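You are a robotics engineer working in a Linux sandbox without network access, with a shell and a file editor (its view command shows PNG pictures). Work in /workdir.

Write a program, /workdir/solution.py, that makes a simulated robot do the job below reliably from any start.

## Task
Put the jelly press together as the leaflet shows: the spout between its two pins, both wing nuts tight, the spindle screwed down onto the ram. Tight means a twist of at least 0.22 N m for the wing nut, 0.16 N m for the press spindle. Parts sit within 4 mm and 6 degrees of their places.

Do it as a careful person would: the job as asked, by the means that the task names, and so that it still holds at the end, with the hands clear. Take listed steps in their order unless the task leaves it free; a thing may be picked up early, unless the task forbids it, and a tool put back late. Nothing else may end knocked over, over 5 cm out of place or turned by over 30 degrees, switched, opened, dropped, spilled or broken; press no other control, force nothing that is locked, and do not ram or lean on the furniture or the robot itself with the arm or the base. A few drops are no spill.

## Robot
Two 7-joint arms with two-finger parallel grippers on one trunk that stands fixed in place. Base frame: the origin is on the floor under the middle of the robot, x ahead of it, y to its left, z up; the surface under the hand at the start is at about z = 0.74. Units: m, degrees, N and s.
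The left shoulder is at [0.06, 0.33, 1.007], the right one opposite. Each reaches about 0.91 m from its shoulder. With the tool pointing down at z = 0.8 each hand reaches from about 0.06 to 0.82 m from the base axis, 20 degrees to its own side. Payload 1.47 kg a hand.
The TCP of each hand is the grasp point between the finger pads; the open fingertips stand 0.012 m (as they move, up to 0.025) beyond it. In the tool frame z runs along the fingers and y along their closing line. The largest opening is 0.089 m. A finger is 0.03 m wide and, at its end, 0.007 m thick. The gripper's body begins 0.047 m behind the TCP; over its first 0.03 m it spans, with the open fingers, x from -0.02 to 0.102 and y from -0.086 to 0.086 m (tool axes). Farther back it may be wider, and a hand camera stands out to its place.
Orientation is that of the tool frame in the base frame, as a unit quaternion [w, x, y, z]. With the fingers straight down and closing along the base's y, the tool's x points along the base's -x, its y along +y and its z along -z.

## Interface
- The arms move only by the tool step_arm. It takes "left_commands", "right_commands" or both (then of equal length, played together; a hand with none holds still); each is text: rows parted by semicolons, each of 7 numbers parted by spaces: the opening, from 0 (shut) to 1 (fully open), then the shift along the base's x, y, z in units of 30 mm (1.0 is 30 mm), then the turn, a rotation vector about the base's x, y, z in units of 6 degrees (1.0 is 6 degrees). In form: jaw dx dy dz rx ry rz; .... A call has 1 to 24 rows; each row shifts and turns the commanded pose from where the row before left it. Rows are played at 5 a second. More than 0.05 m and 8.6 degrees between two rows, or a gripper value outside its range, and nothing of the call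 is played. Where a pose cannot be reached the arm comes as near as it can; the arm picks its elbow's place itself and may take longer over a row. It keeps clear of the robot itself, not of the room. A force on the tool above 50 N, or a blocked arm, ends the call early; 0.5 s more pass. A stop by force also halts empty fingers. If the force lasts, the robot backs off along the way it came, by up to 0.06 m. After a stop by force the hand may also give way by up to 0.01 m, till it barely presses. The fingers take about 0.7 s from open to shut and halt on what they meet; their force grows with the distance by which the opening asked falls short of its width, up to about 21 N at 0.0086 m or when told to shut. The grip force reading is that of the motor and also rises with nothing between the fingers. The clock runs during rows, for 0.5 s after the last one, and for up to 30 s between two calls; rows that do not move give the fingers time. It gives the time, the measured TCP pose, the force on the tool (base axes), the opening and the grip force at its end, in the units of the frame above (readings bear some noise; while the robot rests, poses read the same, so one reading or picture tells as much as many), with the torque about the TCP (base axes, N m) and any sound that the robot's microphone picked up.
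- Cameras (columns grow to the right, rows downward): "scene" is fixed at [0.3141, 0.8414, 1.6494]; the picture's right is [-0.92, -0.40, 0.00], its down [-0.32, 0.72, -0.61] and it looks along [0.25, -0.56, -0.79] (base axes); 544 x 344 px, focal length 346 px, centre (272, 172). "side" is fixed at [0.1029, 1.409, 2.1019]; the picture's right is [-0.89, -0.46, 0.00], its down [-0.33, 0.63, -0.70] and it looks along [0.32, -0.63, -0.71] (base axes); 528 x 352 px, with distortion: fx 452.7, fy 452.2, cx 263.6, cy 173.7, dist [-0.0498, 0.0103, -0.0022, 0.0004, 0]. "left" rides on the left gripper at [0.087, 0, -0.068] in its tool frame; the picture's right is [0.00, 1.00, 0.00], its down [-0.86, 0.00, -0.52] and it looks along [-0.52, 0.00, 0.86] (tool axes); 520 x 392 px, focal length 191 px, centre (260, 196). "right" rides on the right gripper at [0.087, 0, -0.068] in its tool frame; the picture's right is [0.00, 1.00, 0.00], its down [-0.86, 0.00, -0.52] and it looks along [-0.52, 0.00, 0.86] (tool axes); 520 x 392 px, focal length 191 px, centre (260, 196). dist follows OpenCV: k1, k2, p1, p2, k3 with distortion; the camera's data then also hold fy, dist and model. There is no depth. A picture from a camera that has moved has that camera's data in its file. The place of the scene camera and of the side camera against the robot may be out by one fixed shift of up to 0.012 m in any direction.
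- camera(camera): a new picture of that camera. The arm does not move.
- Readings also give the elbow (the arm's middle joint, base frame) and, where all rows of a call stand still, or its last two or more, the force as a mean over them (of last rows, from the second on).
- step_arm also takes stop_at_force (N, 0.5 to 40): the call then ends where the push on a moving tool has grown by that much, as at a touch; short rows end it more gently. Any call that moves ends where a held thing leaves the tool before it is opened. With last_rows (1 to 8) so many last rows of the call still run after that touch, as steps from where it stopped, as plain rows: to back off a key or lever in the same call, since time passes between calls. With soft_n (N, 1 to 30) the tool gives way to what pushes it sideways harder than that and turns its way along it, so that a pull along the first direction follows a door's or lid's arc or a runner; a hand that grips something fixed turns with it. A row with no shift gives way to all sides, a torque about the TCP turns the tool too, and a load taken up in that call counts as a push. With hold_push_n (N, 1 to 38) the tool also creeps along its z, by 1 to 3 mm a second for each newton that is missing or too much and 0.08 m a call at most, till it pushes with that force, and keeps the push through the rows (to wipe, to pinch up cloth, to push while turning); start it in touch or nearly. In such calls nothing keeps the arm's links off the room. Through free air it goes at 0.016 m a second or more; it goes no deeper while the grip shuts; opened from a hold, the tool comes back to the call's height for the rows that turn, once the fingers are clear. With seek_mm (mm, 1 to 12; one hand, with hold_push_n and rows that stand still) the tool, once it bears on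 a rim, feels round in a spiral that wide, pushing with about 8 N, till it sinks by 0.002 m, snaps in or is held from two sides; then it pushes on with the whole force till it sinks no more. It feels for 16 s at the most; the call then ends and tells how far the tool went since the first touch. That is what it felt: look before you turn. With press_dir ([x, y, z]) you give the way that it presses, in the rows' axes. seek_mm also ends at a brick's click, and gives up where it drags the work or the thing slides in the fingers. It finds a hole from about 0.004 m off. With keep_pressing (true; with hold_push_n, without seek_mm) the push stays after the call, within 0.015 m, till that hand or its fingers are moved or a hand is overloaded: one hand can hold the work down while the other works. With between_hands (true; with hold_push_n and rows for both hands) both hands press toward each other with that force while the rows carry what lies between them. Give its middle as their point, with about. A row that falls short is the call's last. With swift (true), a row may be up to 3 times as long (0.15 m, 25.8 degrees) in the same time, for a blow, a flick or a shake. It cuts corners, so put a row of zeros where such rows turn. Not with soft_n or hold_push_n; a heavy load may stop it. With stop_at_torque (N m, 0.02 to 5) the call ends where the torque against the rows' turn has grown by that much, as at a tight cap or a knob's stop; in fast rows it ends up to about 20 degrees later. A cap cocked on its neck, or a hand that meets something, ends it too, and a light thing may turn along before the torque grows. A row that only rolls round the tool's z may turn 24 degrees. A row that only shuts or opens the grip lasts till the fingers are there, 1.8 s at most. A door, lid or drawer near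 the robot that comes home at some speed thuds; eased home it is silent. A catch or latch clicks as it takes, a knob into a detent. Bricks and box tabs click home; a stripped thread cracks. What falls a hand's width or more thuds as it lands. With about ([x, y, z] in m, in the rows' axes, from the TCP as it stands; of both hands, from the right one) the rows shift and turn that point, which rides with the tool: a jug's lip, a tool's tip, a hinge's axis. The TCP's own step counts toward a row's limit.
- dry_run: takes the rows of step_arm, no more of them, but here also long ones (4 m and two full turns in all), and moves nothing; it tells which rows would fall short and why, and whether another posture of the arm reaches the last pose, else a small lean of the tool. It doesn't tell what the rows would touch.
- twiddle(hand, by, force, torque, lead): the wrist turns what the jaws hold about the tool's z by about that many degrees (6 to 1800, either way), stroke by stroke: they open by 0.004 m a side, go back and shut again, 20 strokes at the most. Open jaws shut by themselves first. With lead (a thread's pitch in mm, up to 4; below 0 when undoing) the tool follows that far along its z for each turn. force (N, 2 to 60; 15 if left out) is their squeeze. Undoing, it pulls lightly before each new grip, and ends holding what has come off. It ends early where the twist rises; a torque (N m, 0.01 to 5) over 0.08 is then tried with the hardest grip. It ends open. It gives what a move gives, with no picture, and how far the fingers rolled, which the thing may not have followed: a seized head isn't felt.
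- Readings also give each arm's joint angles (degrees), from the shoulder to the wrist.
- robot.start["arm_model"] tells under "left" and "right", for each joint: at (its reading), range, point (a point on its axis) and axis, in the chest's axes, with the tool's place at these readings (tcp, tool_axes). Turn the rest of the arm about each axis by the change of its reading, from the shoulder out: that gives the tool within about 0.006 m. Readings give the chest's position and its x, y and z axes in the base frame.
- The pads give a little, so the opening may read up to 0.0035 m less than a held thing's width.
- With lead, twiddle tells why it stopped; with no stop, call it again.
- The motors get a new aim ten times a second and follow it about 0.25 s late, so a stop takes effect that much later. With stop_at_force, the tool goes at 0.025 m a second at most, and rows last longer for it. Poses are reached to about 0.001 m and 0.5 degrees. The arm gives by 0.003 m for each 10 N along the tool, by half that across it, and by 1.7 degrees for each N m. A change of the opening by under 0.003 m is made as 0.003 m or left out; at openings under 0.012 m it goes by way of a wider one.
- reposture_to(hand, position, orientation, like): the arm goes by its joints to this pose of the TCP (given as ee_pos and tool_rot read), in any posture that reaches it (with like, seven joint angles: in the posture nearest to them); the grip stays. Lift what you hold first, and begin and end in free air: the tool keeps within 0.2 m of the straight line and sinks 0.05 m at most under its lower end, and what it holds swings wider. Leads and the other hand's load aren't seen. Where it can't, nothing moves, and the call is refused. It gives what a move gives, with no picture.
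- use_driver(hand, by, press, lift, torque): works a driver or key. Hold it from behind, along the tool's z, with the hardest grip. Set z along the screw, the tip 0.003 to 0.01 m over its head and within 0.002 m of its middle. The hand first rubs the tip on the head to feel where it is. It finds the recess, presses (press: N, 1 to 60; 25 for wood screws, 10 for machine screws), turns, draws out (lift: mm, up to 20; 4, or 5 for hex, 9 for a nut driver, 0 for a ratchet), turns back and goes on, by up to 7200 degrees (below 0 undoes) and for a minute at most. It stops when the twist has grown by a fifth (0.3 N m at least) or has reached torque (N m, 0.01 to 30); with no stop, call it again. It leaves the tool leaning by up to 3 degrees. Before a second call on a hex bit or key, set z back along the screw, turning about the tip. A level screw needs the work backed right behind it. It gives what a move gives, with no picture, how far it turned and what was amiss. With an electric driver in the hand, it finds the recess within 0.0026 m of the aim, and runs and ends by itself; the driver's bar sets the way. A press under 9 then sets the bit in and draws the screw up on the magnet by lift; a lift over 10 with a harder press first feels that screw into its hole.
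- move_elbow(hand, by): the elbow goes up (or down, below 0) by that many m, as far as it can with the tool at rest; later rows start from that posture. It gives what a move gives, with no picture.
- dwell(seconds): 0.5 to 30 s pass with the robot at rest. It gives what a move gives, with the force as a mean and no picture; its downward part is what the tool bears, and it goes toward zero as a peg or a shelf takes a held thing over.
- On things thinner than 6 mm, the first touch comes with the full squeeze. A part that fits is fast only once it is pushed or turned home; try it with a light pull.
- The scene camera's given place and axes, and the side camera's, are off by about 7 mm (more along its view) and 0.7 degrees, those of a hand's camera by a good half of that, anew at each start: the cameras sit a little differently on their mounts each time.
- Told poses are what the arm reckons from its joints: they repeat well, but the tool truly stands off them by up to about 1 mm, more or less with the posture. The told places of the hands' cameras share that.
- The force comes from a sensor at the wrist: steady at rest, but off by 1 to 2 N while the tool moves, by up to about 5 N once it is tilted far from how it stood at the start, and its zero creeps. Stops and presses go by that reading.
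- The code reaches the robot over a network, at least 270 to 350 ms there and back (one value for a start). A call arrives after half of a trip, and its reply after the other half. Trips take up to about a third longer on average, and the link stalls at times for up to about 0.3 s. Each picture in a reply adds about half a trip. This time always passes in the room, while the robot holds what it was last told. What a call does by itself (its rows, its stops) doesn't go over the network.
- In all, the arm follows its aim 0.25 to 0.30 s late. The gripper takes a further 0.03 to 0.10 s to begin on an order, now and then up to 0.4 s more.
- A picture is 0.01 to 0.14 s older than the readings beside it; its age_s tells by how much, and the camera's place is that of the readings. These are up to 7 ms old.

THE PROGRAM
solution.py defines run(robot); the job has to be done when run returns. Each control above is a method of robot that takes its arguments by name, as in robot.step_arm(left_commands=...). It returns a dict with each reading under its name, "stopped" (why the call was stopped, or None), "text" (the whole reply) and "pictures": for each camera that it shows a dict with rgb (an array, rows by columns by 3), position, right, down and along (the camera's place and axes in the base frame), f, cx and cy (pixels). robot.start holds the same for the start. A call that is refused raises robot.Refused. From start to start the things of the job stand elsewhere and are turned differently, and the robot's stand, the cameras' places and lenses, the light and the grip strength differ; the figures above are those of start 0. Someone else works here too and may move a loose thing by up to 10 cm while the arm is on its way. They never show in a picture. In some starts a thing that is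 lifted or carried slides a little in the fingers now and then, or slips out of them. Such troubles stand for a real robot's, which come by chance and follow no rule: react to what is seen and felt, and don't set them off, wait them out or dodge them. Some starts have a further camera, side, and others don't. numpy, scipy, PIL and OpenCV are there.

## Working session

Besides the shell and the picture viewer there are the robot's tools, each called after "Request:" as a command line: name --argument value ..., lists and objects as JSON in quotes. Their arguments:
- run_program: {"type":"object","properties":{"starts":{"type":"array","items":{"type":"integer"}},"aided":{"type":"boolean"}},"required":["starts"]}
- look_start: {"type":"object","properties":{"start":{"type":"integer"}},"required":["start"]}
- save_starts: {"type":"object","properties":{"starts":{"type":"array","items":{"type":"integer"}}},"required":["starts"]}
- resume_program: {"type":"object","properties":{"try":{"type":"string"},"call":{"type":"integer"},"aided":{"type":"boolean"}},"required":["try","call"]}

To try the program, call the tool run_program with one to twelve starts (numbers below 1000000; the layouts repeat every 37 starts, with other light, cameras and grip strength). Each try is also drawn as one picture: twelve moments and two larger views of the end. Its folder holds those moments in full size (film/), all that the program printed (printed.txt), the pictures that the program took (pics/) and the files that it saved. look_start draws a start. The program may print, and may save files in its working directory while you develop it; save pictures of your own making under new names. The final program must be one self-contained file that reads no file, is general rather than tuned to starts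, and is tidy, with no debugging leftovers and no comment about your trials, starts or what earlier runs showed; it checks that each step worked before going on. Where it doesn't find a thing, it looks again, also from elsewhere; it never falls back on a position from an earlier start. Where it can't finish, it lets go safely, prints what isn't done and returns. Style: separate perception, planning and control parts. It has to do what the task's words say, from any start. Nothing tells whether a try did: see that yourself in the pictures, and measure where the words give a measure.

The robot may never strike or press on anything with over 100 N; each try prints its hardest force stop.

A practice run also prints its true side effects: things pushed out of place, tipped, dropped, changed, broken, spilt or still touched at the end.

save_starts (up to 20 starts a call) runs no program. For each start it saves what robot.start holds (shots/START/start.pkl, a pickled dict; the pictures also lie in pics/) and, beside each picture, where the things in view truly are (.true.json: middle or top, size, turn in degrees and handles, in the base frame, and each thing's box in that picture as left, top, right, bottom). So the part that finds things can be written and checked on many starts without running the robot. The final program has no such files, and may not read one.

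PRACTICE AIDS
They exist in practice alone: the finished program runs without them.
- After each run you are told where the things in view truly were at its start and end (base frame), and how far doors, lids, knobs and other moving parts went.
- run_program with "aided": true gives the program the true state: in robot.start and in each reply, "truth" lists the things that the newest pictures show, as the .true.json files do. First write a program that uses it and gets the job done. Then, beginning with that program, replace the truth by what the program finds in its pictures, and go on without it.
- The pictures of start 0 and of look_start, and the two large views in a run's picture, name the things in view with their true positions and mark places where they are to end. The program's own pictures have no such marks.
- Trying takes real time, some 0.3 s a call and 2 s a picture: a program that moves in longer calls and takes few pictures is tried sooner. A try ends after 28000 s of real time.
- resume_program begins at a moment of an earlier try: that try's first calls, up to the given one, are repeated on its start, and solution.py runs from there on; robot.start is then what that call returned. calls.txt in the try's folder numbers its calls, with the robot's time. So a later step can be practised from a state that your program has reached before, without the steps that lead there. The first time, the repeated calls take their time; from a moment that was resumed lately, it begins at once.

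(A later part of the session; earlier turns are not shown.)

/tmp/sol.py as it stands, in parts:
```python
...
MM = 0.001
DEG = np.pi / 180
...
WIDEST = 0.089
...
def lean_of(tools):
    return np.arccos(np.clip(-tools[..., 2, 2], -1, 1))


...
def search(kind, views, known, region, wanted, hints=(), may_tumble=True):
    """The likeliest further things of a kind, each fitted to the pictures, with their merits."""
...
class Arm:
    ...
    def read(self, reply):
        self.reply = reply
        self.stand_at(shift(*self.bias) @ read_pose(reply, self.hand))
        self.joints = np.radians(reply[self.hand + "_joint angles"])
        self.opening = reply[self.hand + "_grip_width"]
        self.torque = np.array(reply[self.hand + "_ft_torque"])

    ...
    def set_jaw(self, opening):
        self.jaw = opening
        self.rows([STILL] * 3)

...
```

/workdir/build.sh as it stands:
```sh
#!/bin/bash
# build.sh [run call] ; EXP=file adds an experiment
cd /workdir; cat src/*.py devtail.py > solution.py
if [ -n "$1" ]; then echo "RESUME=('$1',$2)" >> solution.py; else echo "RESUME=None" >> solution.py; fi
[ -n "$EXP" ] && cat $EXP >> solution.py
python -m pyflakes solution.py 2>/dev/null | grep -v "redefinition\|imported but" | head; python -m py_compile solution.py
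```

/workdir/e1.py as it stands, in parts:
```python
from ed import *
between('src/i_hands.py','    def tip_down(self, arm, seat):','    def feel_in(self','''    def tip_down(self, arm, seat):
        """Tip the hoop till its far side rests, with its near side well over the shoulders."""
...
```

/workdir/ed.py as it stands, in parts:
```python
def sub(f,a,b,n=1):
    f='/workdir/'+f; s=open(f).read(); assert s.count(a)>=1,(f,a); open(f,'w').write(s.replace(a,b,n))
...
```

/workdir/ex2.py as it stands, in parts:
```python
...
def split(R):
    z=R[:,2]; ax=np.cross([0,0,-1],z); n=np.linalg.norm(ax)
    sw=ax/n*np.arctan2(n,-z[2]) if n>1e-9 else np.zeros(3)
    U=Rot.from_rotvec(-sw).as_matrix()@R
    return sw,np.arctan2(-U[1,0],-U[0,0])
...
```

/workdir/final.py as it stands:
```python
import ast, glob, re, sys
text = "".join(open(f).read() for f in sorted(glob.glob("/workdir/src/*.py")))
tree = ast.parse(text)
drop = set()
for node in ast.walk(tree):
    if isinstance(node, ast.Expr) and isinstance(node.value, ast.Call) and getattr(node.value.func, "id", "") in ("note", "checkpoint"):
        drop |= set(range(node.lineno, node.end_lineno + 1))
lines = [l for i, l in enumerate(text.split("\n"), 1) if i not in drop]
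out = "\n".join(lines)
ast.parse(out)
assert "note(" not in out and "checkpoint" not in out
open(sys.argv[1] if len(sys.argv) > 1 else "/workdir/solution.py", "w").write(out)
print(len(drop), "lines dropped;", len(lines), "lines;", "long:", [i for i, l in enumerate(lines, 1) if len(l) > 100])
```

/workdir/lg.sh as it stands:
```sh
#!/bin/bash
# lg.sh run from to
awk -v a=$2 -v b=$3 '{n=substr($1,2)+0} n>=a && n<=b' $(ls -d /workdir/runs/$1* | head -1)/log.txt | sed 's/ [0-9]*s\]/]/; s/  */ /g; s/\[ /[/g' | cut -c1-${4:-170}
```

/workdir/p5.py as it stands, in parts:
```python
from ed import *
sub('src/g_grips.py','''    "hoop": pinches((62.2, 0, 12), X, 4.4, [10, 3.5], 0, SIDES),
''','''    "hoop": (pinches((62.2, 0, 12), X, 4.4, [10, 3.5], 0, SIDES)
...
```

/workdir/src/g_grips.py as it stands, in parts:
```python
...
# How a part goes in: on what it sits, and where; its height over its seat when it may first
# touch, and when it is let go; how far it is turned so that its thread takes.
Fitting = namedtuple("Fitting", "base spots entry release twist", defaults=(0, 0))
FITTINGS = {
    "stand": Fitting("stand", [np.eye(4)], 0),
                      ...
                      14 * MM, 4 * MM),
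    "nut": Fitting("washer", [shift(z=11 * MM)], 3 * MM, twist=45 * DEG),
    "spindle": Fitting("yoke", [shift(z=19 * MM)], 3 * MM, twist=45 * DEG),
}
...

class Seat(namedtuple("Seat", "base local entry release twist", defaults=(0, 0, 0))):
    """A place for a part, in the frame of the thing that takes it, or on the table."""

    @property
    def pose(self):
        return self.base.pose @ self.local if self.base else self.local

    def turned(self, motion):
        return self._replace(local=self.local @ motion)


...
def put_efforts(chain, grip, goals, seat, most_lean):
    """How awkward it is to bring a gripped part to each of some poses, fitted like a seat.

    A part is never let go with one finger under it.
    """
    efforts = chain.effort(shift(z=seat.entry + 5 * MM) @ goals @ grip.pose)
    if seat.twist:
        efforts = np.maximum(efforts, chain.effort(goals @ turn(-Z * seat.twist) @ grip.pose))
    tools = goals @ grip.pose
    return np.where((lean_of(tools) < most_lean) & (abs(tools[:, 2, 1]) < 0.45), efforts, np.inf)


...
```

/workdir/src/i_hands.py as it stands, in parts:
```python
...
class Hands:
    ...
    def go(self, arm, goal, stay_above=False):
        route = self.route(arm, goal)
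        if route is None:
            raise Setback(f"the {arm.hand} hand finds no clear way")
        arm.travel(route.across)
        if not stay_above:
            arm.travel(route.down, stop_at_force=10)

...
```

Request:
run_program --starts '[518,519,521,523,527,529,534,536,539,542]'

```text
start 518: the program ran to its end; ended at 3490 s after 1363 calls; force stops 0; side effects: none; picture: runs/075_start518/film.png
truly, at the start (base frame, m): jelly press stand middle [0.703, 0.205, 0.835], turned -10.0 degrees; juice pan middle [0.55, 0.505, 0.75], turned 171.0 degrees; socket ring middle [0.797, 0.439, 0.749], turned 174.0 degrees; oak stave middle [0.504, 0.053, 0.787], turned 27.0 degrees; oak stave middle [0.442, 0.063, 0.787], turned 38.0 degrees; oak stave middle [0.793, -0.153, 0.787], turned -117.0 degrees; oak stave middle [0.441, -0.061, 0.787], turned -76.0 degrees; oak stave middle [0.454, 0.175, 0.787], turned -98.0 degrees; oak stave middle [0.5, -0.167, 0.787], turned 179.0 degrees; oak stave middle [0.555, -0.16, 0.787], turned -168.0 degrees; oak stave middle [0.629, -0.044, 0.787], turned 80.0 degrees; oak stave middle [0.681, -0.136, 0.787], turned 104.0 degrees; basket hoop middle [0.741, -0.021, 0.748], turned -97.0 degrees; wooden ram middle [0.852, 0.636, 0.788], turned -161.0 degrees; press yoke middle [0.504, 0.225, 0.751], turned -94.0 degrees; thick washer middle [0.608, -0.244, 0.758], turned -80.0 degrees
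truly, at the end (base frame, m): jelly press stand middle [0.704, 0.205, 0.835], turned -10.0 degrees; juice pan middle [0.701, 0.191, 0.782], turned -10.0 degrees; socket ring middle [0.701, 0.206, 0.785], turned 69.0 degrees; oak stave middle [0.756, 0.224, 0.827], turned 110.0 degrees; oak stave middle [0.661, 0.242, 0.827], turned -131.0 degrees; oak stave middle [0.694, 0.261, 0.827], turned 9.0 degrees; oak stave middle [0.66, 0.17, 0.827], turned -50.0 degrees; oak stave middle [0.647, 0.206, 0.827], turned -91.0 degrees; oak stave middle [0.73, 0.157, 0.827], turned 29.0 degrees; oak stave middle [0.756, 0.185, 0.827], turned 69.0 degrees; oak stave middle [0.693, 0.15, 0.827], turned -11.0 degrees; basket hoop middle [0.705, 0.207, 0.865], turned -51.0 degrees; wooden ram middle [0.704, 0.205, 0.842], turned 99.0 degrees; press yoke middle [0.703, 0.205, 0.911], turned -10.0 degrees; thick washer middle [0.813, 0.186, 0.918], turned -55.0 degrees; wing nut middle [0.593, 0.224, 0.931], turned 128.0 degrees
Setback: the pan was not gripped well
Setback: the ring slipped out of the fingers
Setback: the washer slipped out of the fingers
Setback: the left hand finds no clear way
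Setback: the left hand finds no clear way
Setback: the nut slipped out of the fingers
Setback: the nut does not go in
Setback: the nut does not go in
Setback: the nut slipped out of the fingers
The press is put together.

start 519: the program ran to its end; ended at 2366 s after 1015 calls; force stops 0; side effects: none; picture: runs/075_start519/film.png
truly, at the start (base frame, m): jelly press stand middle [0.665, 0.3, 0.835], turned -90.0 degrees; juice pan middle [0.519, 0.651, 0.75], turned -150.0 degrees; socket ring middle [0.76, 0.533, 0.749], turned -82.0 degrees; oak stave middle [0.438, -0.04, 0.787], turned 76.0 degrees; oak stave middle [0.515, 0.175, 0.787], turned 36.0 degrees; oak stave middle [0.806, 0.26, 0.787], turned 75.0 degrees; oak stave middle [0.485, -0.197, 0.787], turned -150.0 degrees; oak stave middle [0.602, 0.144, 0.787], turned -3.0 degrees; oak stave middle [0.681, 0.008, 0.787], turned 157.0 degrees; oak stave middle [0.432, 0.146, 0.787], turned 61.0 degrees; oak stave middle [0.702, -0.036, 0.787], turned 158.0 degrees; oak stave middle [0.683, 0.133, 0.787], turned -175.0 degrees; basket hoop middle [0.815, 0.052, 0.748], turned -95.0 degrees; wooden ram middle [0.749, 0.697, 0.788], turned -39.0 degrees; press yoke middle [0.462, 0.316, 0.751], turned -88.0 degrees; thick washer middle [0.601, -0.1, 0.758], turned -90.0 degrees
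truly, at the end (base frame, m): jelly press stand middle [0.665, 0.3, 0.835], turned -90.0 degrees; juice pan middle [0.651, 0.301, 0.782], turned -90.0 degrees; socket ring middle [0.664, 0.302, 0.785], turned 70.0 degrees; oak stave middle [0.694, 0.349, 0.827], turned 150.0 degrees; oak stave middle [0.656, 0.356, 0.827], turned -170.0 degrees; oak stave middle [0.719, 0.282, 0.827], turned 70.0 degrees; oak stave middle [0.623, 0.336, 0.827], turned 50.0 degrees; oak stave middle [0.656, 0.245, 0.827], turned -11.0 degrees; oak stave middle [0.623, 0.265, 0.827], turned -50.0 degrees; oak stave middle [0.694, 0.253, 0.827], turned -150.0 degrees; oak stave middle [0.61, 0.301, 0.827], turned 90.0 degrees; oak stave middle [0.718, 0.32, 0.827], turned -70.0 degrees; basket hoop middle [0.668, 0.301, 0.865], turned -90.0 degrees; wooden ram middle [0.666, 0.3, 0.842], turned 140.0 degrees; press yoke middle [0.665, 0.299, 0.911], turned 90.0 degrees; thick washer middle [0.664, 0.188, 0.918], turned -179.0 degrees
Setback: the washer is not where it was
The press is put together.

start 521: the program ran to its end; ended at 2272 s after 937 calls; force stops 0; side effects: none; picture: runs/075_start521/film.png
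truly, at the start (base frame, m): jelly press stand middle [0.601, 0.251, 0.835], turned -6.0 degrees; juice pan middle [0.471, 0.534, 0.75], turned -87.0 degrees; socket ring middle [0.692, 0.496, 0.749], turned -81.0 degrees; oak stave middle [0.392, 0.03, 0.795], turned -91.0 degrees; oak stave middle [0.563, -0.073, 0.787], turned -1.0 degrees; oak stave middle [0.539, 0.09, 0.787], turned 40.0 degrees; oak stave middle [0.428, 0.266, 0.787], turned -99.0 degrees; oak stave middle [0.361, -0.194, 0.787], turned -106.0 degrees; oak stave middle [0.446, 0.092, 0.787], turned -75.0 degrees; oak stave middle [0.454, -0.283, 0.787], turned 151.0 degrees; oak stave middle [0.349, 0.087, 0.787], turned -63.0 degrees; oak stave middle [0.556, 0.027, 0.787], turned 85.0 degrees; basket hoop middle [0.684, 0.015, 0.748], turned -102.0 degrees; wooden ram middle [0.735, 0.732, 0.788], turned 106.0 degrees; press yoke middle [0.374, 0.256, 0.751], turned -84.0 degrees; thick washer middle [0.533, -0.152, 0.758], turned -92.0 degrees
truly, at the end (base frame, m): jelly press stand middle [0.601, 0.25, 0.835], turned -6.0 degrees; juice pan middle [0.599, 0.235, 0.782], turned -6.0 degrees; socket ring middle [0.603, 0.249, 0.785], turned -127.0 degrees; oak stave middle [0.56, 0.212, 0.827], turned -47.0 degrees; oak stave middle [0.631, 0.203, 0.827], turned -147.0 degrees; oak stave middle [0.545, 0.247, 0.827], turned 93.0 degrees; oak stave middle [0.594, 0.194, 0.827], turned -7.0 degrees; oak stave middle [0.589, 0.305, 0.827], turned 13.0 degrees; oak stave middle [0.652, 0.272, 0.827], turned -67.0 degrees; oak stave middle [0.627, 0.3, 0.827], turned 153.0 degrees; oak stave middle [0.556, 0.284, 0.827], turned 53.0 degrees; oak stave middle [0.655, 0.234, 0.827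], turned 73.0 degrees; basket hoop middle [0.599, 0.251, 0.865], turned 73.0 degrees; wooden ram middle [0.601, 0.25, 0.842], turned 90.0 degrees; press yoke middle [0.6, 0.251, 0.911], turned -7.0 degrees; thick washer middle [0.712, 0.237, 0.918], turned -98.0 degrees
The press is put together.

start 523: the program ran to its end; ended at 2523 s after 1075 calls; force stops 0; side effects: none; picture: runs/075_start523/film.png
truly, at the start (base frame, m): jelly press stand middle [0.565, 0.25, 0.835], turned -87.0 degrees; juice pan middle [0.435, 0.605, 0.75], turned 12.0 degrees; socket ring middle [0.656, 0.484, 0.749], turned -86.0 degrees; oak stave middle [0.333, 0.143, 0.787], turned 83.0 degrees; oak stave middle [0.333, 0.03, 0.787], turned -86.0 degrees; oak stave middle [0.334, 0.091, 0.787], turned -90.0 degrees; oak stave middle [0.37, -0.234, 0.787], turned -29.0 degrees; oak stave middle [0.336, -0.127, 0.787], turned 173.0 degrees; oak stave middle [0.716, 0.155, 0.787], turned 168.0 degrees; oak stave middle [0.544, -0.298, 0.787], turned -98.0 degrees; oak stave middle [0.389, 0.113, 0.787], turned -137.0 degrees; oak stave middle [0.732, 0.317, 0.787], turned 89.0 degrees; basket hoop middle [0.652, 0.02, 0.748], turned -3.0 degrees; wooden ram middle [0.814, 0.627, 0.788], turned -61.0 degrees; press yoke middle [0.382, 0.297, 0.751], turned -91.0 degrees; thick washer middle [0.501, -0.15, 0.758], turned -90.0 degrees
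truly, at the end (base frame, m): jelly press stand middle [0.565, 0.25, 0.835], turned -87.0 degrees; juice pan middle [0.551, 0.25, 0.782], turned -87.0 degrees; socket ring middle [0.563, 0.251, 0.785], turned 73.0 degrees; oak stave middle [0.596, 0.203, 0.827], turned -147.0 degrees; oak stave middle [0.524, 0.212, 0.827], turned -47.0 degrees; oak stave middle [0.521, 0.284, 0.827], turned -127.0 degrees; oak stave middle [0.619, 0.233, 0.827], turned 73.0 degrees; oak stave middle [0.617, 0.271, 0.827], turned 112.0 degrees; oak stave middle [0.552, 0.305, 0.827], turned -167.0 degrees; oak stave middle [0.509, 0.247, 0.827], turned 93.0 degrees; oak stave middle [0.558, 0.194, 0.827], turned 173.0 degrees; oak stave middle [0.591, 0.3, 0.827], turned 153.0 degrees; basket hoop middle [0.563, 0.251, 0.865], turned 73.0 degrees; wooden ram middle [0.566, 0.25, 0.842], turned 122.0 degrees; press yoke middle [0.565, 0.251, 0.911], turned 93.0 degrees; thick washer middle [0.559, 0.362, 0.918], turned -175.0 degrees
Setback: the hoop does not look seated
Setback: the nut was not gripped well
The press is put together.

start 527: the program ran to its end; ended at 2578 s after 1049 calls; force stops 0; side effects: none; picture: runs/075_start527/film.png
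truly, at the start (base frame, m): jelly press stand middle [0.597, 0.175, 0.835], turned -95.0 degrees; juice pan middle [0.467, 0.481, 0.75], turned 66.0 degrees; socket ring middle [0.75, 0.463, 0.749], turned 74.0 degrees; oak stave middle [0.577, -0.15, 0.787], turned 82.0 degrees; oak stave middle [0.402, 0.031, 0.787], turned 154.0 degrees; oak stave middle [0.564, -0.005, 0.787], turned 1.0 degrees; oak stave middle [0.724, -0.242, 0.787], turned -13.0 degrees; oak stave middle [0.499, -0.193, 0.787], turned 178.0 degrees; oak stave middle [0.56, -0.34, 0.787], turned 142.0 degrees; oak stave middle [0.497, -0.368, 0.787], turned 148.0 degrees; oak stave middle [0.438, -0.345, 0.787], turned -177.0 degrees; oak stave middle [0.747, 0.037, 0.787], turned -66.0 degrees; basket hoop middle [0.673, -0.085, 0.748], turned -176.0 degrees; wooden ram middle [0.818, 0.64, 0.788], turned 51.0 degrees; press yoke middle [0.41, 0.187, 0.751], turned 104.0 degrees; thick washer middle [0.551, -0.25, 0.758], turned -90.0 degrees
truly, at the end (base frame, m): jelly press stand middle [0.597, 0.175, 0.835], turned -95.0 degrees; juice pan middle [0.582, 0.175, 0.782], turned -95.0 degrees; socket ring middle [0.599, 0.175, 0.785], turned -55.0 degrees; oak stave middle [0.629, 0.219, 0.827], turned -35.0 degrees; oak stave middle [0.583, 0.119, 0.827], turned -15.0 degrees; oak stave middle [0.593, 0.229, 0.827], turned 5.0 degrees; oak stave middle [0.55, 0.142, 0.827], turned 125.0 degrees; oak stave middle [0.621, 0.122, 0.827], turned -156.0 degrees; oak stave middle [0.651, 0.188, 0.827], turned -75.0 degrees; oak stave middle [0.647, 0.149, 0.827], turned 65.0 degrees; oak stave middle [0.541, 0.178, 0.827], turned -95.0 degrees; oak stave middle [0.558, 0.213, 0.827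], turned -135.0 degrees; basket hoop middle [0.6, 0.172, 0.865], turned -96.0 degrees; wooden ram middle [0.598, 0.173, 0.842], turned -54.0 degrees; press yoke middle [0.598, 0.174, 0.911], turned -95.0 degrees; thick washer middle [0.608, 0.287, 0.918], turned 178.0 degrees
The press is put together.

start 529: the program ran to its end; ended at 2445 s after 1040 calls; force stops 0; side effects: none; picture: runs/075_start529/film.png
truly, at the start (base frame, m): jelly press stand middle [0.567, 0.291, 0.835], turned -173.0 degrees; juice pan middle [0.405, 0.687, 0.75], turned 166.0 degrees; socket ring middle [0.632, 0.523, 0.749], turned -108.0 degrees; oak stave middle [0.32, 0.138, 0.787], turned -145.0 degrees; oak stave middle [0.566, 0.14, 0.787], turned -178.0 degrees; oak stave middle [0.431, -0.262, 0.787], turned 110.0 degrees; oak stave middle [0.287, 0.38, 0.787], turned -34.0 degrees; oak stave middle [0.302, -0.017, 0.787], turned -66.0 degrees; oak stave middle [0.353, -0.194, 0.787], turned -128.0 degrees; oak stave middle [0.695, -0.048, 0.787], turned 18.0 degrees; oak stave middle [0.551, -0.195, 0.787], turned 37.0 degrees; oak stave middle [0.443, -0.205, 0.787], turned 108.0 degrees; basket hoop middle [0.544, 0.038, 0.748], turned 99.0 degrees; wooden ram middle [0.637, 0.773, 0.788], turned 119.0 degrees; press yoke middle [0.343, 0.301, 0.751], turned -93.0 degrees; thick washer middle [0.451, -0.1, 0.758], turned -90.0 degrees
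truly, at the end (base frame, m): jelly press stand middle [0.567, 0.291, 0.835], turned -173.0 degrees; juice pan middle [0.565, 0.306, 0.782], turned -174.0 degrees; socket ring middle [0.564, 0.292, 0.785], turned 66.0 degrees; oak stave middle [0.52, 0.258, 0.827], turned -54.0 degrees; oak stave middle [0.509, 0.296, 0.827], turned 86.0 degrees; oak stave middle [0.552, 0.237, 0.827], turned 166.0 degrees; oak stave middle [0.62, 0.306, 0.827], turned -74.0 degrees; oak stave middle [0.617, 0.269, 0.827], turned -114.0 degrees; oak stave middle [0.597, 0.338, 0.827], turned -34.0 degrees; oak stave middle [0.59, 0.241, 0.827], turned -154.0 degrees; oak stave middle [0.56, 0.347, 0.827], turned -174.0 degrees; oak stave middle [0.526, 0.33, 0.827], turned -134.0 degrees; basket hoop middle [0.563, 0.291, 0.865], turned 106.0 degrees; wooden ram middle [0.565, 0.291, 0.842], turned -65.0 degrees; press yoke middle [0.567, 0.291, 0.911], turned 6.0 degrees; thick washer middle [0.679, 0.303, 0.918], turned -171.0 degrees
Setback: the hoop is not where it was
Setback: the nut was not gripped well
The press is put together.

start 534: the program ran to its end; ended at 2754 s after 1128 calls; force stops 0; side effects: none; picture: runs/075_start534/film.png
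truly, at the start (base frame, m): jelly press stand middle [0.665, 0.15, 0.835], turned -90.0 degrees; juice pan middle [0.529, 0.422, 0.75], turned 1.0 degrees; socket ring middle [0.756, 0.421, 0.749], turned 3.0 degrees; oak stave middle [0.445, -0.084, 0.787], turned -98.0 degrees; oak stave middle [0.604, -0.013, 0.787], turned 7.0 degrees; oak stave middle [0.62, -0.384, 0.787], turned 77.0 degrees; oak stave middle [0.437, -0.134, 0.787], turned -57.0 degrees; oak stave middle [0.531, 0.042, 0.787], turned 94.0 degrees; oak stave middle [0.817, 0.056, 0.787], turned -70.0 degrees; oak stave middle [0.43, 0.101, 0.787], turned -152.0 degrees; oak stave middle [0.814, -0.183, 0.787], turned 94.0 degrees; oak stave middle [0.43, -0.22, 0.787], turned 45.0 degrees; basket hoop middle [0.72, -0.09, 0.748], turned -95.0 degrees; wooden ram middle [0.795, 0.632, 0.788], turned -164.0 degrees; press yoke middle [0.485, 0.15, 0.751], turned -90.0 degrees; thick washer middle [0.591, -0.246, 0.758], turned -81.0 degrees
truly, at the end (base frame, m): jelly press stand middle [0.665, 0.15, 0.835], turned -90.0 degrees; juice pan middle [0.651, 0.149, 0.782], turned -90.0 degrees; socket ring middle [0.669, 0.15, 0.785], turned -90.0 degrees; oak stave middle [0.695, 0.198, 0.827], turned -30.0 degrees; oak stave middle [0.657, 0.094, 0.827], turned -10.0 degrees; oak stave middle [0.719, 0.169, 0.827], turned 110.0 degrees; oak stave middle [0.624, 0.114, 0.827], turned -50.0 degrees; oak stave middle [0.657, 0.204, 0.827], turned -170.0 degrees; oak stave middle [0.719, 0.13, 0.827], turned 70.0 degrees; oak stave middle [0.695, 0.101, 0.827], turned 30.0 degrees; oak stave middle [0.611, 0.149, 0.827], turned 90.0 degrees; oak stave middle [0.623, 0.185, 0.827], turned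 50.0 degrees; basket hoop middle [0.668, 0.151, 0.865], turned -50.0 degrees; wooden ram middle [0.667, 0.15, 0.842], turned 136.0 degrees; press yoke middle [0.666, 0.15, 0.911], turned 90.0 degrees; thick washer middle [0.666, 0.038, 0.918], turned -80.0 degrees
Setback: the pan is not where it was
Setback: the washer slipped out of the fingers
The press is put together.

start 536: the program ran to its end; ended at 2711 s after 1102 calls; force stops 0; side effects: none; picture: runs/075_start536/film.png
truly, at the start (base frame, m): jelly press stand middle [0.646, 0.207, 0.835], turned -88.0 degrees; juice pan middle [0.498, 0.52, 0.75], turned 166.0 degrees; socket ring middle [0.733, 0.453, 0.749], turned 74.0 degrees; oak stave middle [0.381, -0.008, 0.787], turned 134.0 degrees; oak stave middle [0.632, 0.021, 0.787], turned 77.0 degrees; oak stave middle [0.504, 0.123, 0.787], turned -84.0 degrees; oak stave middle [0.455, -0.277, 0.787], turned 80.0 degrees; oak stave middle [0.497, -0.296, 0.787], turned -80.0 degrees; oak stave middle [0.381, 0.055, 0.787], turned -171.0 degrees; oak stave middle [0.719, -0.183, 0.787], turned -108.0 degrees; oak stave middle [0.549, -0.313, 0.787], turned -106.0 degrees; oak stave middle [0.379, -0.072, 0.787], turned -179.0 degrees; basket hoop middle [0.733, -0.043, 0.748], turned -82.0 degrees; wooden ram middle [0.739, 0.702, 0.788], turned -92.0 degrees; press yoke middle [0.435, 0.2, 0.751], turned -90.0 degrees; thick washer middle [0.551, -0.2, 0.758], turned -90.0 degrees
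truly, at the end (base frame, m): jelly press stand middle [0.647, 0.207, 0.835], turned -88.0 degrees; juice pan middle [0.633, 0.206, 0.782], turned -88.0 degrees; socket ring middle [0.649, 0.206, 0.785], turned -129.0 degrees; oak stave middle [0.674, 0.256, 0.827], turned 151.0 degrees; oak stave middle [0.676, 0.16, 0.827], turned -149.0 degrees; oak stave middle [0.639, 0.151, 0.827], turned 171.0 degrees; oak stave middle [0.591, 0.206, 0.827], turned -88.0 degrees; oak stave middle [0.699, 0.227, 0.827], turned -69.0 degrees; oak stave middle [0.636, 0.262, 0.827], turned 11.0 degrees; oak stave middle [0.603, 0.243, 0.827], turned -129.0 degrees; oak stave middle [0.7, 0.189, 0.827], turned 71.0 degrees; oak stave middle [0.605, 0.17, 0.827], turned 132.0 degrees; basket hoop middle [0.649, 0.206, 0.865], turned -129.0 degrees; wooden ram middle [0.648, 0.207, 0.842], turned 89.0 degrees; press yoke middle [0.646, 0.206, 0.911], turned 92.0 degrees; wing nut middle [0.65, 0.095, 0.931], turned -126.0 degrees
Setback: the ring is not where it was
The press is put together.

start 539: the program ran to its end; ended at 2500 s after 1027 calls; force stops 0; side effects: none; picture: runs/075_start539/film.png
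truly, at the start (base frame, m): jelly press stand middle [0.618, 0.171, 0.835], turned -173.0 degrees; juice pan middle [0.441, 0.477, 0.75], turned -104.0 degrees; socket ring middle [0.686, 0.386, 0.749], turned -87.0 degrees; oak stave middle [0.372, 0.009, 0.787], turned 154.0 degrees; oak stave middle [0.74, -0.049, 0.787], turned 41.0 degrees; oak stave middle [0.511, 0.003, 0.787], turned 92.0 degrees; oak stave middle [0.351, -0.16, 0.787], turned -103.0 degrees; oak stave middle [0.721, -0.16, 0.787], turned 64.0 degrees; oak stave middle [0.337, -0.095, 0.787], turned 119.0 degrees; oak stave middle [0.385, -0.146, 0.795], turned -90.0 degrees; oak stave middle [0.429, 0.152, 0.787], turned -85.0 degrees; oak stave middle [0.34, -0.229, 0.787], turned -137.0 degrees; basket hoop middle [0.623, -0.103, 0.748], turned -88.0 degrees; wooden ram middle [0.641, 0.571, 0.788], turned 88.0 degrees; press yoke middle [0.367, 0.174, 0.751], turned 85.0 degrees; thick washer middle [0.508, -0.241, 0.758], turned -91.0 degrees
truly, at the end (base frame, m): jelly press stand middle [0.618, 0.171, 0.835], turned -173.0 degrees; juice pan middle [0.615, 0.186, 0.782], turned -173.0 degrees; socket ring middle [0.614, 0.171, 0.785], turned 106.0 degrees; oak stave middle [0.67, 0.187, 0.827], turned -73.0 degrees; oak stave middle [0.61, 0.227, 0.827], turned 6.0 degrees; oak stave middle [0.561, 0.175, 0.827], turned 86.0 degrees; oak stave middle [0.603, 0.117, 0.827], turned -14.0 degrees; oak stave middle [0.641, 0.121, 0.827], turned -154.0 degrees; oak stave middle [0.668, 0.149, 0.827], turned 67.0 degrees; oak stave middle [0.648, 0.218, 0.827], turned -33.0 degrees; oak stave middle [0.572, 0.138, 0.827], turned 127.0 degrees; oak stave middle [0.576, 0.21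, 0.827], turned 46.0 degrees; basket hoop middle [0.618, 0.172, 0.865], turned -53.0 degrees; wooden ram middle [0.617, 0.17, 0.842], turned -57.0 degrees; press yoke middle [0.617, 0.171, 0.911], turned -173.0 degrees; thick washer middle [0.728, 0.185, 0.918], turned -116.0 degrees
Setback: the nut does not go in
The press is put together.

start 542: the program ran to its end; ended at 2889 s after 1144 calls; force stops 0; side effects: none; picture: runs/075_start542/film.png
truly, at the start (base frame, m): jelly press stand middle [0.565, 0.25, 0.835], turned -90.0 degrees; juice pan middle [0.435, 0.557, 0.75], turned -88.0 degrees; socket ring middle [0.684, 0.488, 0.749], turned -77.0 degrees; oak stave middle [0.423, 0.103, 0.787], turned -36.0 degrees; oak stave middle [0.332, -0.067, 0.787], turned 166.0 degrees; oak stave middle [0.714, 0.195, 0.787], turned -89.0 degrees; oak stave middle [0.538, 0.084, 0.787], turned 11.0 degrees; oak stave middle [0.339, -0.017, 0.787], turned 80.0 degrees; oak stave middle [0.539, 0.03, 0.787], turned -8.0 degrees; oak stave middle [0.435, 0.219, 0.787], turned -72.0 degrees; oak stave middle [0.7, -0.204, 0.787], turned 37.0 degrees; oak stave middle [0.628, -0.279, 0.787], turned -117.0 degrees; basket hoop middle [0.663, 0.01, 0.748], turned -16.0 degrees; wooden ram middle [0.755, 0.656, 0.788], turned 60.0 degrees; press yoke middle [0.377, 0.27, 0.751], turned -94.0 degrees; thick washer middle [0.501, -0.15, 0.758], turned -90.0 degrees
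truly, at the end (base frame, m): jelly press stand middle [0.565, 0.25, 0.835], turned -90.0 degrees; juice pan middle [0.55, 0.25, 0.782], turned -90.0 degrees; socket ring middle [0.567, 0.25, 0.785], turned -90.0 degrees; oak stave middle [0.522, 0.286, 0.827], turned -130.0 degrees; oak stave middle [0.617, 0.27, 0.827], turned 110.0 degrees; oak stave middle [0.593, 0.299, 0.827], turned -30.0 degrees; oak stave middle [0.555, 0.195, 0.827], turned -10.0 degrees; oak stave middle [0.523, 0.214, 0.827], turned 130.0 degrees; oak stave middle [0.593, 0.202, 0.827], turned 31.0 degrees; oak stave middle [0.555, 0.306, 0.827], turned 11.0 degrees; oak stave middle [0.618, 0.232, 0.827], turned -110.0 degrees; oak stave middle [0.509, 0.25, 0.827], turned 90.0 degrees; basket hoop middle [0.566, 0.252, 0.865], turned -10.0 degrees; wooden ram middle [0.566, 0.25, 0.842], turned 81.0 degrees; press yoke middle [0.565, 0.25, 0.911], turned 90.0 degrees; thick washer middle [0.565, 0.138, 0.918], turned -177.0 degrees
Setback: the nut was not gripped well
Setback: the nut was not gripped well
Setback: the nut slipped out of the fingers
The press is put together.
```

```bash
cd /workdir; cp -r src src_run075; grep -c "TIGHT.*True" runs/075_*/log.txt | tr '\n' ' '; grep -H "PUSH" runs/075_*/log.txt | cut -c1-140; echo; grep "LOST\|TAKE.*\(nut\|washer\)\|found \(nut\|washer\)\|no route\|RELAY" runs/075_start518/log.txt | awk -F'[][ ]' '$2>560' | sed 's/  */ /g' | cut -c1-130;  n=$(grep "LOST the nut does" runs/075_start539/log.txt | sed 's/\[\([0-9]*\).*/\1/'); ./lg.sh 075_start539 $((n-50)) $n 250 | grep "LEFT\|inhand\|seek_mm\|TAKE\| 20\. " | sed 's/{.*} p/p/; s/ T \[[^]]*\]//' | cut -c1-150
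```

```text
runs/075_start518/log.txt:3 runs/075_start519/log.txt:3 runs/075_start521/log.txt:3 runs/075_start523/log.txt:3 runs/075_start527/log.txt:3 runs/075_start529/log.txt:3 runs/075_start534/log.txt:3 runs/075_start536/log.txt:3 runs/075_start539/log.txt:3 runs/075_start542/log.txt:3 runs/075_start542/log.txt:[809 153s] PUSH right nut [ 0.339 -0.145  0.748] [ 0.032 -0.182  0.   ]

[566 116s] TAKE left washer [ 0.608 -0.245 0.758] tilt 0 lean 20 width 0.022 opening 0.044
[577 116s] LOST the washer slipped out of the fingers
[593 118s] found washer [((0.6), ([0.75 , 0.069, 0.742]), 0), ((0.02), ([0.761, 0.117, 0.742]), 0)]
[593 119s] TAKE left washer [0.75 0.069 0.742] tilt 0 lean 20 width 0.022 opening 0.036
[596 120s] LOST the left hand finds no clear way
[597 121s] TAKE left washer [0.75 0.069 0.742] tilt 0 lean 20 width 0.022 opening 0.036
[597 121s] LOST the left hand finds no clear way
[598 123s] TAKE left washer [0.75 0.069 0.742] tilt 0 lean 20 width 0.022 opening 0.036
[624 126s] TAKE right washer [ 0.65 -0.238 0.758] tilt 0 lean 0 width 0.022 opening 0.044
[652 127s] RELAY to [0.52 0.125 0.74 ] 0.000
[652 127s] TAKE left washer [0.52 0.126 0.742] tilt 0 lean 0 width 0.022 opening 0.044
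[695 136s] found nut [((0.68), ([ 0.504, -0.262, 0.759]), 0), ((0.55), ([ 0.552, -0.269, 0.755]), 100)]
[695 137s] TAKE left nut [ 0.504 -0.262 0.759] tilt 0 lean 20 width 0.045 opening 0.067
[712 137s] LOST the nut slipped out of the fingers
[729 144s] found nut [((0.57), ([ 0.457, -0.261, 0.747]), 100)]
[729 147s] TAKE right nut [ 0.552 -0.269 0.755] tilt 100 lean 13 width 0.045 opening 0.067
[751 148s] RELAY to [ 0.714 -0.047 0.745] 36.000
[763 149s] found nut [((0.69), ([ 0.721, -0.048, 0.751]), 0)]
[763 150s] TAKE left nut [ 0.721 -0.048 0.751] tilt 0 lean 20 width 0.045 opening 0.067
[817 152s] LOST the nut does not go in
[842 155s] found nut [((0.71), ([ 0.717, -0.049, 0.751]), 0)]
[856 157s] TAKE left nut [ 0.717 -0.049 0.751] tilt 0 lean 20 width 0.045 opening 0.067
[907 159s] LOST the nut does not go in
[935 162s] found nut [((0.73), ([ 0.712, -0.049, 0.751]), 0)]
[949 164s] TAKE left nut [ 0.712 -0.049 0.751] tilt 0 lean 20 width 0.045 opening 0.067
[1056 168s] TAKE left nut [ 0.457 -0.261 0.747] tilt 100 lean 13 width 0.045 opening 0.067
[1072 169s] LOST the nut slipped out of the fingers
[1086 172s] found nut [((0.67), ([0.547, 0.129, 0.748]), 96)]
[1088 195s] TAKE left nut [0.547 0.129 0.748] tilt 96 lean 0 width 0.022 opening 0.044
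[1116 195s] RELAY to [0.531 0.123 0.749] 98.000
[1128 197s] found nut [((0.63), ([0.522, 0.126, 0.748]), 100)]
[1128 201s] TAKE left nut [0.522 0.126 0.748] tilt 100 lean 56 width 0.045 opening 0.067
[1156 202s] RELAY to [0.526 0.124 0.745] 36.000
[1173 202s] found nut [((0.67), ([0.525, 0.124, 0.751]), 0)]
[1173 203s] TAKE left nut [0.525 0.124 0.751] tilt 0 lean 0 width 0.003 opening 0.025
[602] inhand nut 0.590 0.600 [-0. -0. -0.2] [0. -0. 0.] 
[605] inhand nut 0.530 0.550 [-0. 0. -0.2] [0. -0. -0.] 
[608] inhand nut 0.350 0.370 [-0. 0. -0.1] [0. -0. -0.] 
[611] inhand nut 0.380 0.390 [-0. 0. -0.1] [0. -0. -0.] 
[613] LEFT 3.085
[614] . l 3x[0. 0. 0. 0. 0. 0.] p [730.3 185. 957.9] F [-0.5, 0.2, 1.2] w45.6 g27 stopped in row 3 (left hand): it sank and bears again, or is held fr
[616] . l 22x[0. 0. 20. 0. 0. 0.] p [731.5 185.4 976.7] F [-0.3, 0.3, 0.4] w45.6 g27 
[617] . l 9x[-12.6 3.1 20. 0.7 0.3 45. ] p [718.4 188.3 997. ] F [-0.1, 0.2, 0.7] w45.6 g27 
[618] inhand nut 0.310 0.350 [-0. 0. -0.2] [-0. -0. -0.] 
[621] inhand nut 0.330 0.360 [-0. -0. -0.1] [0. -0. -0.] 
[624] inhand nut 0.370 0.370 [-0. -0. -0.1] [0. -0. -0.] 
[626] LEFT 3.129
[627] . l 3x[0. 0. 0. 0. 0. 0.] p [729.3 185.9 956.1] F [1.9, -1.6, 6.8] w45.1 g27 
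[629] . l 22x[0. 0. 20. 0. 0. 0.] p [727.6 187.8 972.6] F [-0.1, 0.3, 0.7] w45.1 g27 
[631] inhand nut 0.290 0.390 [-0. 0. -0.9] [0. 0. 0.] 
[634] inhand nut 0.400 0.400 [0. 0. 0.] [0. -0. 0.] 
[637] inhand nut 0.420 0.420 [-0. -0. -0.] [-0. 0. 0.] 
[639] LEFT 2.603
[640] . l 3x[0. 0. 0. 0. 0. 0.] p [730.1 185.9 956.3] F [-0.9, 0.5, 2.2] w45.6 g26 stopped in row 3 (left hand): it sank and bears again, or is held f
[642] . l 22x[0. 0. 20. 0. 0. 0.] p [730.9 186.4 974.2] F [0.2, 0.0, 0.6] w45.1 g27 
[644] inhand nut 0.400 0.390 [-0. -0. -0.] [-0. 0. 0.] 
```

```bash
cd /workdir; cat > st5.py <<'E'
import glob,re,collections
S=collections.defaultdict(list)
for d in sorted(glob.glob('runs/06[5-9]*')+glob.glob('runs/07*')):
    L=open(d+'/log.txt').read().split('\n'); cur=None
    for i,l in enumerate(L):
        m=re.search(r'TAKE (\w+) (\w+) .*tilt (\d+) lean (\d+) width ([\d.]+)',l)
        if m: cur=(m[2],float(m[5]),int(m[4])); k=0
        if cur and cur[0] in('nut','spindle') and re.search(r'22x\[\s*0\.\s+0\.\s+20\.',l):
            ok='stopped' in l
            left=[x for x in L[i-4:i] if 'LEFT' in x]; left=float(left[-1].split()[-1]) if left else None
            sk=[x for x in L[i-3:i] if 'seek_mm' in x]
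            why=(re.search(r'hand\): (.*)',sk[0])[1][:38] if 'stopped' in sk[0] else 'no stop') if sk else 'no seek'
            S[cur[0],cur[1],cur[2]>5].append((ok,k,why,left,d[5:],l.split()[0])); k+=1
for key,v in sorted(S.items()):
    print(key,len(v),sum(x[0] for x in v))
    c=collections.Counter((x[2],x[0]) for x in v)
    for a,n in sorted(c.items()): print('     ',a,n)
for key,v in sorted(S.items()):
    if key[0]=='nut': print(key,[(x[4],x[5],x[3]) for x in v if not x[0]])
E
python st5.py
```

```text
('nut', 0.003, False) 56 56
      ('it sank and bears again, or is held fr', True) 37
      ('no seek', True) 12
      ('no stop', True) 7
('nut', 0.003, True) 1 1
      ('no stop', True) 1
('nut', 0.045, False) 6 3
      ('it sank and bears again, or is held fr', False) 2
      ('it sank and bears again, or is held fr', True) 1
      ('no stop', False) 1
      ('no stop', True) 2
('nut', 0.045, True) 7 1
      ('it sank and bears again, or is held fr', False) 3
      ('it sank and bears again, or is held fr', True) 1
      ('no stop', False) 3
('spindle', 0.05, False) 3 3
      ('no seek', True) 2
      ('no stop', True) 1
('spindle', 0.05, True) 22 19
      ('it sank and bears again, or is held fr', True) 3
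      ('no seek', False) 3
      ('no seek', True) 13
      ('no stop', True) 3
('spindle', 0.053, True) 11 8
      ('it sank and bears again, or is held fr', True) 3
      ('no seek', False) 2
      ('no seek', True) 4
      ('no stop', False) 1
      ('no stop', True) 1
('nut', 0.003, False) []
('nut', 0.003, True) []
('nut', 0.045, False) [('075_start539', '[616', 3.085), ('075_start539', '[629', 3.129), ('075_start539', '[642', 2.603)]
('nut', 0.045, True) [('075_start518', '[789', 2.792), ('075_start518', '[802', 3.496), ('075_start518', '[815', -0.067), ('075_start518', '[879', 1.943), ('075_start518', '[892', -0.655), ('075_start518', '[905', -0.74)]
```

```bash
cd /workdir; python - <<'E'
from ed import sub, between
sub('src/g_grips.py','''# touch, and when it is let go; how far it is turned so that its thread takes.
Fitting = namedtuple("Fitting", "base spots entry release twist", defaults=(0, 0))
''','''# touch, and when it is let go; how far it is turned so that its thread takes; the widest grip
# that guides it well enough.
Fitting = namedtuple("Fitting", "base spots entry release twist widest", defaults=(0, 0, WIDEST))
''')
sub('src/g_grips.py','''3 * MM, twist=45 * DEG),
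    "spindle"''','''3 * MM, twist=45 * DEG, widest=10 * MM),
    "spindle"''')
sub('src/g_grips.py','''class Seat(namedtuple("Seat", "base local entry release twist", defaults=(0, 0, 0))):''','''class Seat(namedtuple("Seat", "base local entry release twist widest", defaults=(0, 0, 0, WIDEST))):''')
sub('src/g_grips.py','''    return np.where((lean_of(tools) < most_lean) & (abs(tools[:, 2, 1]) < 0.45), efforts, np.inf)
''','''    allowed = (lean_of(tools) < most_lean) & (abs(tools[:, 2, 1]) < 0.45)
    return np.where(allowed & (grip.width < seat.widest), efforts, np.inf)
''')
E
cat t27.py; ./lg.sh 075_start518 593 602 170; ./lg.sh 075_start542 770 835 200 | grep "TAKE\|LOST\|found\|PUSH\|stop_at_force': [634]" | sed 's/ T \[[^]]*\]//' | cut -c1-150
```

```text
"""offline planner dry run on the survey bed"""
from sv2 import *
import dev
S=pickle.load(open('shots/0/start.pkl','rb'))
class R: start=S
def desc(tag,take,seat): 
    th=take.thing; return '[%s %s %s w%.0f/%.0f lean%.0f,%.0f%s%s]'%(tag,th.kind[:3],take.hand[0],take.grip.width*1e3,take.opening*1e3,lean_of(th.pose@take.grip.closing)/DEG,lean_of(seat.pose@take.grip.pose)/DEG,' tilt%.0f'%(tilt_of(seat.pose)/DEG) if tilt_of(seat.pose)>0.05 else '',' lev' if apart(take.grip.pose,take.grip.closing)[1]>0.01 else '')
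for n in (list(map(int,sys.argv[2:])) or range(37))[int(sys.argv[1])::2]:
    H=Job(R()); W=H.world; W.outline=world(bed(n),cks(bed(n))[0])[0].outline
    W.things=[Thing(k,p,Shape(s,6*MM) if s else None) for k,p,s in pickle.load(open('/tmp/w%d.pkl'%n,'rb'))]
    W.things=[t for t in W.things if t.kind!='clutter' or t.shape.high[2]>TABLE+0.05]
    for a in H.arms.values():
        side=np.sign(a.chain.shoulder[1]); r=H.route(a,tool_pose((0.3, side * 0.55, SURVEY_HEIGHT + 0.02), side * 130 * DEG)); a.joints=r.joints; a.tool=a.chain.forward(r.joints)[0]
    H.relax=lambda a: None
    for a in H.arms.values(): a.joints=a.chain.elbow_up(a.tool)
    relays=0; out=[]; t0=time.time()
    if W.missing('washer'): W.things.append(Thing('washer',W.every('board')[0].pose@shift(0.0055,0,0.016)))
    for kind in ORDER[1:]:
        for k in range(len(W.every(kind))):
            for tries in range(4):
                plan=H.plan(kind)
                if not plan or tries==3:
                    out.append('FAIL %s %d'%(kind,k)); pickle.dump([(t.kind,t.pose,t.fitted,t.shape.solids if t.kind=='clutter' else None) for t in W.things],open('/tmp/f%d%s.pkl'%(n,kind),'wb')); th=W.loose(kind)[0]; th.pose=H.planner.next_seat(kind)[0].pose; th.fitted=True; break
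                take,seat=plan; th=take.thing
                if lying(th) or (not seat.base and tries) or seat.base and lean_of(seat.pose@take.grip.pose)>0.05: out.append(desc('put' if seat.base else 'relay',take,seat))
                if not seat.base: relays+=1
                th.pose=seat.pose
                if seat.base: th.fitted=True; break
                th.pose=set_down(th)
    print(n,'R%d'%relays,' '.join(out),'%.0fs'%(time.time()-t0),flush=True)
[593] found washer [((0.6), ([0.75 , 0.069, 0.742]), 0), ((0.02), ([0.761, 0.117, 0.742]), 0)]
[593] TAKE left washer [0.75 0.069 0.742] tilt 0 lean 20 width 0.022 opening 0.036
[594] . r 22x[-235.3 -365.1 218.5 -0.1 -0.3 -75.2] p [423.1 -315. 1079.6] F [-0.7, -0.7, 0.3] T [0.09, -0.1, 0.02] w88.8 g0 
[595] . r 9x[-123.1 -234.9 -0.1 -0.4 -0.1 -54.7] p [299.9 -550.2 1079.7] F [-0.2, -0.7, -0.5] T [0.1, -0.03, 0.01] w88.8 g0 
[596] . r 2x[0.1 0.3 -0.2 0.2 -0.2 0.1] {'stop_at_force': 10} p [300.3 -549.7 1079.9] F [0.0, -1.0, -0.1] T [0.14, 0.01, 0.02] w88.8 g0 
[596] LOST the left hand finds no clear way
[596] CHECKPOINT ['washer']
[597] . l 3x[0. 0. 0. 0. 0. 0.] p [299.7 549.9 1080.2] F [0.2, -0.3, -0.5] T [0.07, -0.01, 0.01] w88.8 g0 
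[597] TAKE left washer [0.75 0.069 0.742] tilt 0 lean 20 width 0.022 opening 0.036
[597] LOST the left hand finds no clear way
[597] CHECKPOINT ['washer']
[598] . l 3x[0. 0. 0. 0. 0. 0.] p [299.7 549.9 1080.2] F [0.0, -0.3, -0.5] T [0.06, -0.03, 0.01] w88.8 g0 
[598] TAKE left washer [0.75 0.069 0.742] tilt 0 lean 20 width 0.022 opening 0.036
[599] . l 21x[445.6 -479. 0. -11. -17.8 34. ] p [745.4 70. 1078. ] F [0.4, -0.1, -1.3] T [0.01, -0.02, 0.0] w35.6 g0 
[600] confirm washer 0.730 [-0.225 0.102 0. ] 0.770 [-1.089 0.651 0. ] [0. 0. 0.]
[601] . l 3x[0. -0.4 0. -0. -0.1 0. ] p [746.1 71.2 1079.9] F [0.4, 0.4, -0.4] T [-0.04, 0.01, -0.02] w35.6 g0 
[602] . l 16x[7.6 -4.7 -298.1 0. -0. 0.1] {'stop_at_force': 10} p [753.7 66. 782.8] F [0.6, 0.4, -0.3] T [-0.04, 0.03, -0.02] w35.6 g0 
[776] found nut [((0.65), ([0.339, -0.146, 0.748]), 98)]
[776] TAKE left nut [0.339 -0.146 0.748] tilt 98 lean 20 width 0.045 opening 0.067
[788] . l 7x[-0.3 0.2 -21.4 0.1 -0. 0.1] {'stop_at_force': 4} p [341. -148.8 770.9] F [0.0, 0.3, -0.1] w67.2 g0 stopped in row 6 (left hand): the forc
[790] LOST the nut was not gripped well
[809] found nut [((0.67), ([0.339, -0.145, 0.748]), 99)]
[809] PUSH right nut [0.339 -0.145 0.748] [0.032 -0.182 0. ]
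[816] . r 8x[-0.5 -0.4 -23.4 0.2 0. -0.4] {'stop_at_force': 3} p [333. -112.8 767.5] F [-0.7, 0.1, 0.5] w0.0 g23 
[817] . r 24x[32.1 -182.2 0. 0. 0. 0. ] {'stop_at_force': 6} p [365.6 -295.3 767.1] F [-0.5, 0.4, 0.2] w0.0 g22 
[833] found nut [((0.67), ([0.343, -0.308, 0.747]), 102)]
[835] TAKE right nut [0.343 -0.308 0.747] tilt 102 lean 46 width 0.045 opening 0.067
```

```bash
cd /workdir; python - <<'E'
from ed import sub, between
sub('src/i_hands.py','''        route = self.route(arm, goal)
        if route is None:
            raise Setback''','''        route = self.route(arm, goal)
        if route is None and not arm.held:
            arm.set_jaw(arm.jaw)
            route = self.route(arm, goal)
        if route is None:
            raise Setback''')
E
./build.sh; ls /tmp/w*.pkl | wc -l; export OMP_NUM_THREADS=1
sed -e 's/for kind in ORDER\[1:\]:/for kind in ORDER[1:]:/' -e 's/^            for tries in range(4):/            if kind!="nut":\n                th=W.loose(kind)[0]; th.pose=H.planner.next_seat(kind)[0].pose; th.fitted=True; continue\n            for tries in range(4):/' t27.py > t65.py
(timeout 560 python t65.py 0 > a.log 2>&1 &) ; timeout 560 python t65.py 1 > b.log 2>&1; sleep 5; cat a.log b.log | sort -n | sed 's/relay nut/R/g; s/put nut/P/g; s/lean//g' | cut -c1-200
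```

```text
37
0 R1 [P l w3/25 27,27] [R r w45/67 10,52 tilt36] 3s
1 R1 [R r w45/67 37,25 tilt36] 3s
2 R1 [R r w45/67 10,52 tilt36] 2s
3 R1 [R l w45/67 10,52 tilt36] 5s
4 R1 [R r w45/67 27,41 tilt36] 4s
5 R1 [R r w45/67 27,35 tilt36] 4s
6 R1 [R r w45/67 10,52 tilt36] 3s
7 R0  0s
8 R0  0s
9 R3 [R r w22/44 10,13 tilt98 lev] [R r w45/67 10,52 tilt36] 20s
10 R0  0s
11 R3 [R r w45/67 20,56 tilt24] [R r w45/67 13,18 tilt98] [R r w45/67 10,52 tilt36] 35s
12 R1  1s
13 R0  0s
14 R0  0s
15 R1 [R l w45/67 14,50 tilt36] 5s
16 R3 [R r w45/67 20,21 tilt98] [R r w45/67 10,52 tilt36] 7s
17 R0 [P l w3/25 20,20] 1s
18 R2 [R l w45/59 10,52 tilt36] [R l w45/67 10,52 tilt36] 5s
19 R0 [P l w3/25 10,10] 1s
20 R0  0s
21 R1 [P l w3/25 10,10] [R l w45/59 35,27 tilt36] 5s
22 R1  1s
23 R1 [P r w3/25 10,10] 1s
24 R2 [R l w45/67 10,52 tilt36] [R l w45/67 10,52 tilt36] 8s
25 R0  0s
26 R0 [P l w3/25 10,10] 1s
27 R1 [P l w3/25 10,10] 1s
28 R0  0s
29 R0  0s
30 R0  0s
31 R1 [R l w45/67 10,52 tilt36] 3s
32 R0  0s
33 R1 [R l w45/67 10,52 tilt36] 4s
34 R0  0s
35 R1 [R r w45/67 13,53 tilt36] 4s
36 R1 [R l w45/67 10,52 tilt36] 3s
```

```bash
cd /workdir; python final.py /tmp/sol.py; python lint.py /tmp/sol.py; ./build.sh; tail -1 solution.py
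```

```text
24 lines dropped; 2822 lines; long: []
unused def run 2819
undefined set()
RESUME=None
```

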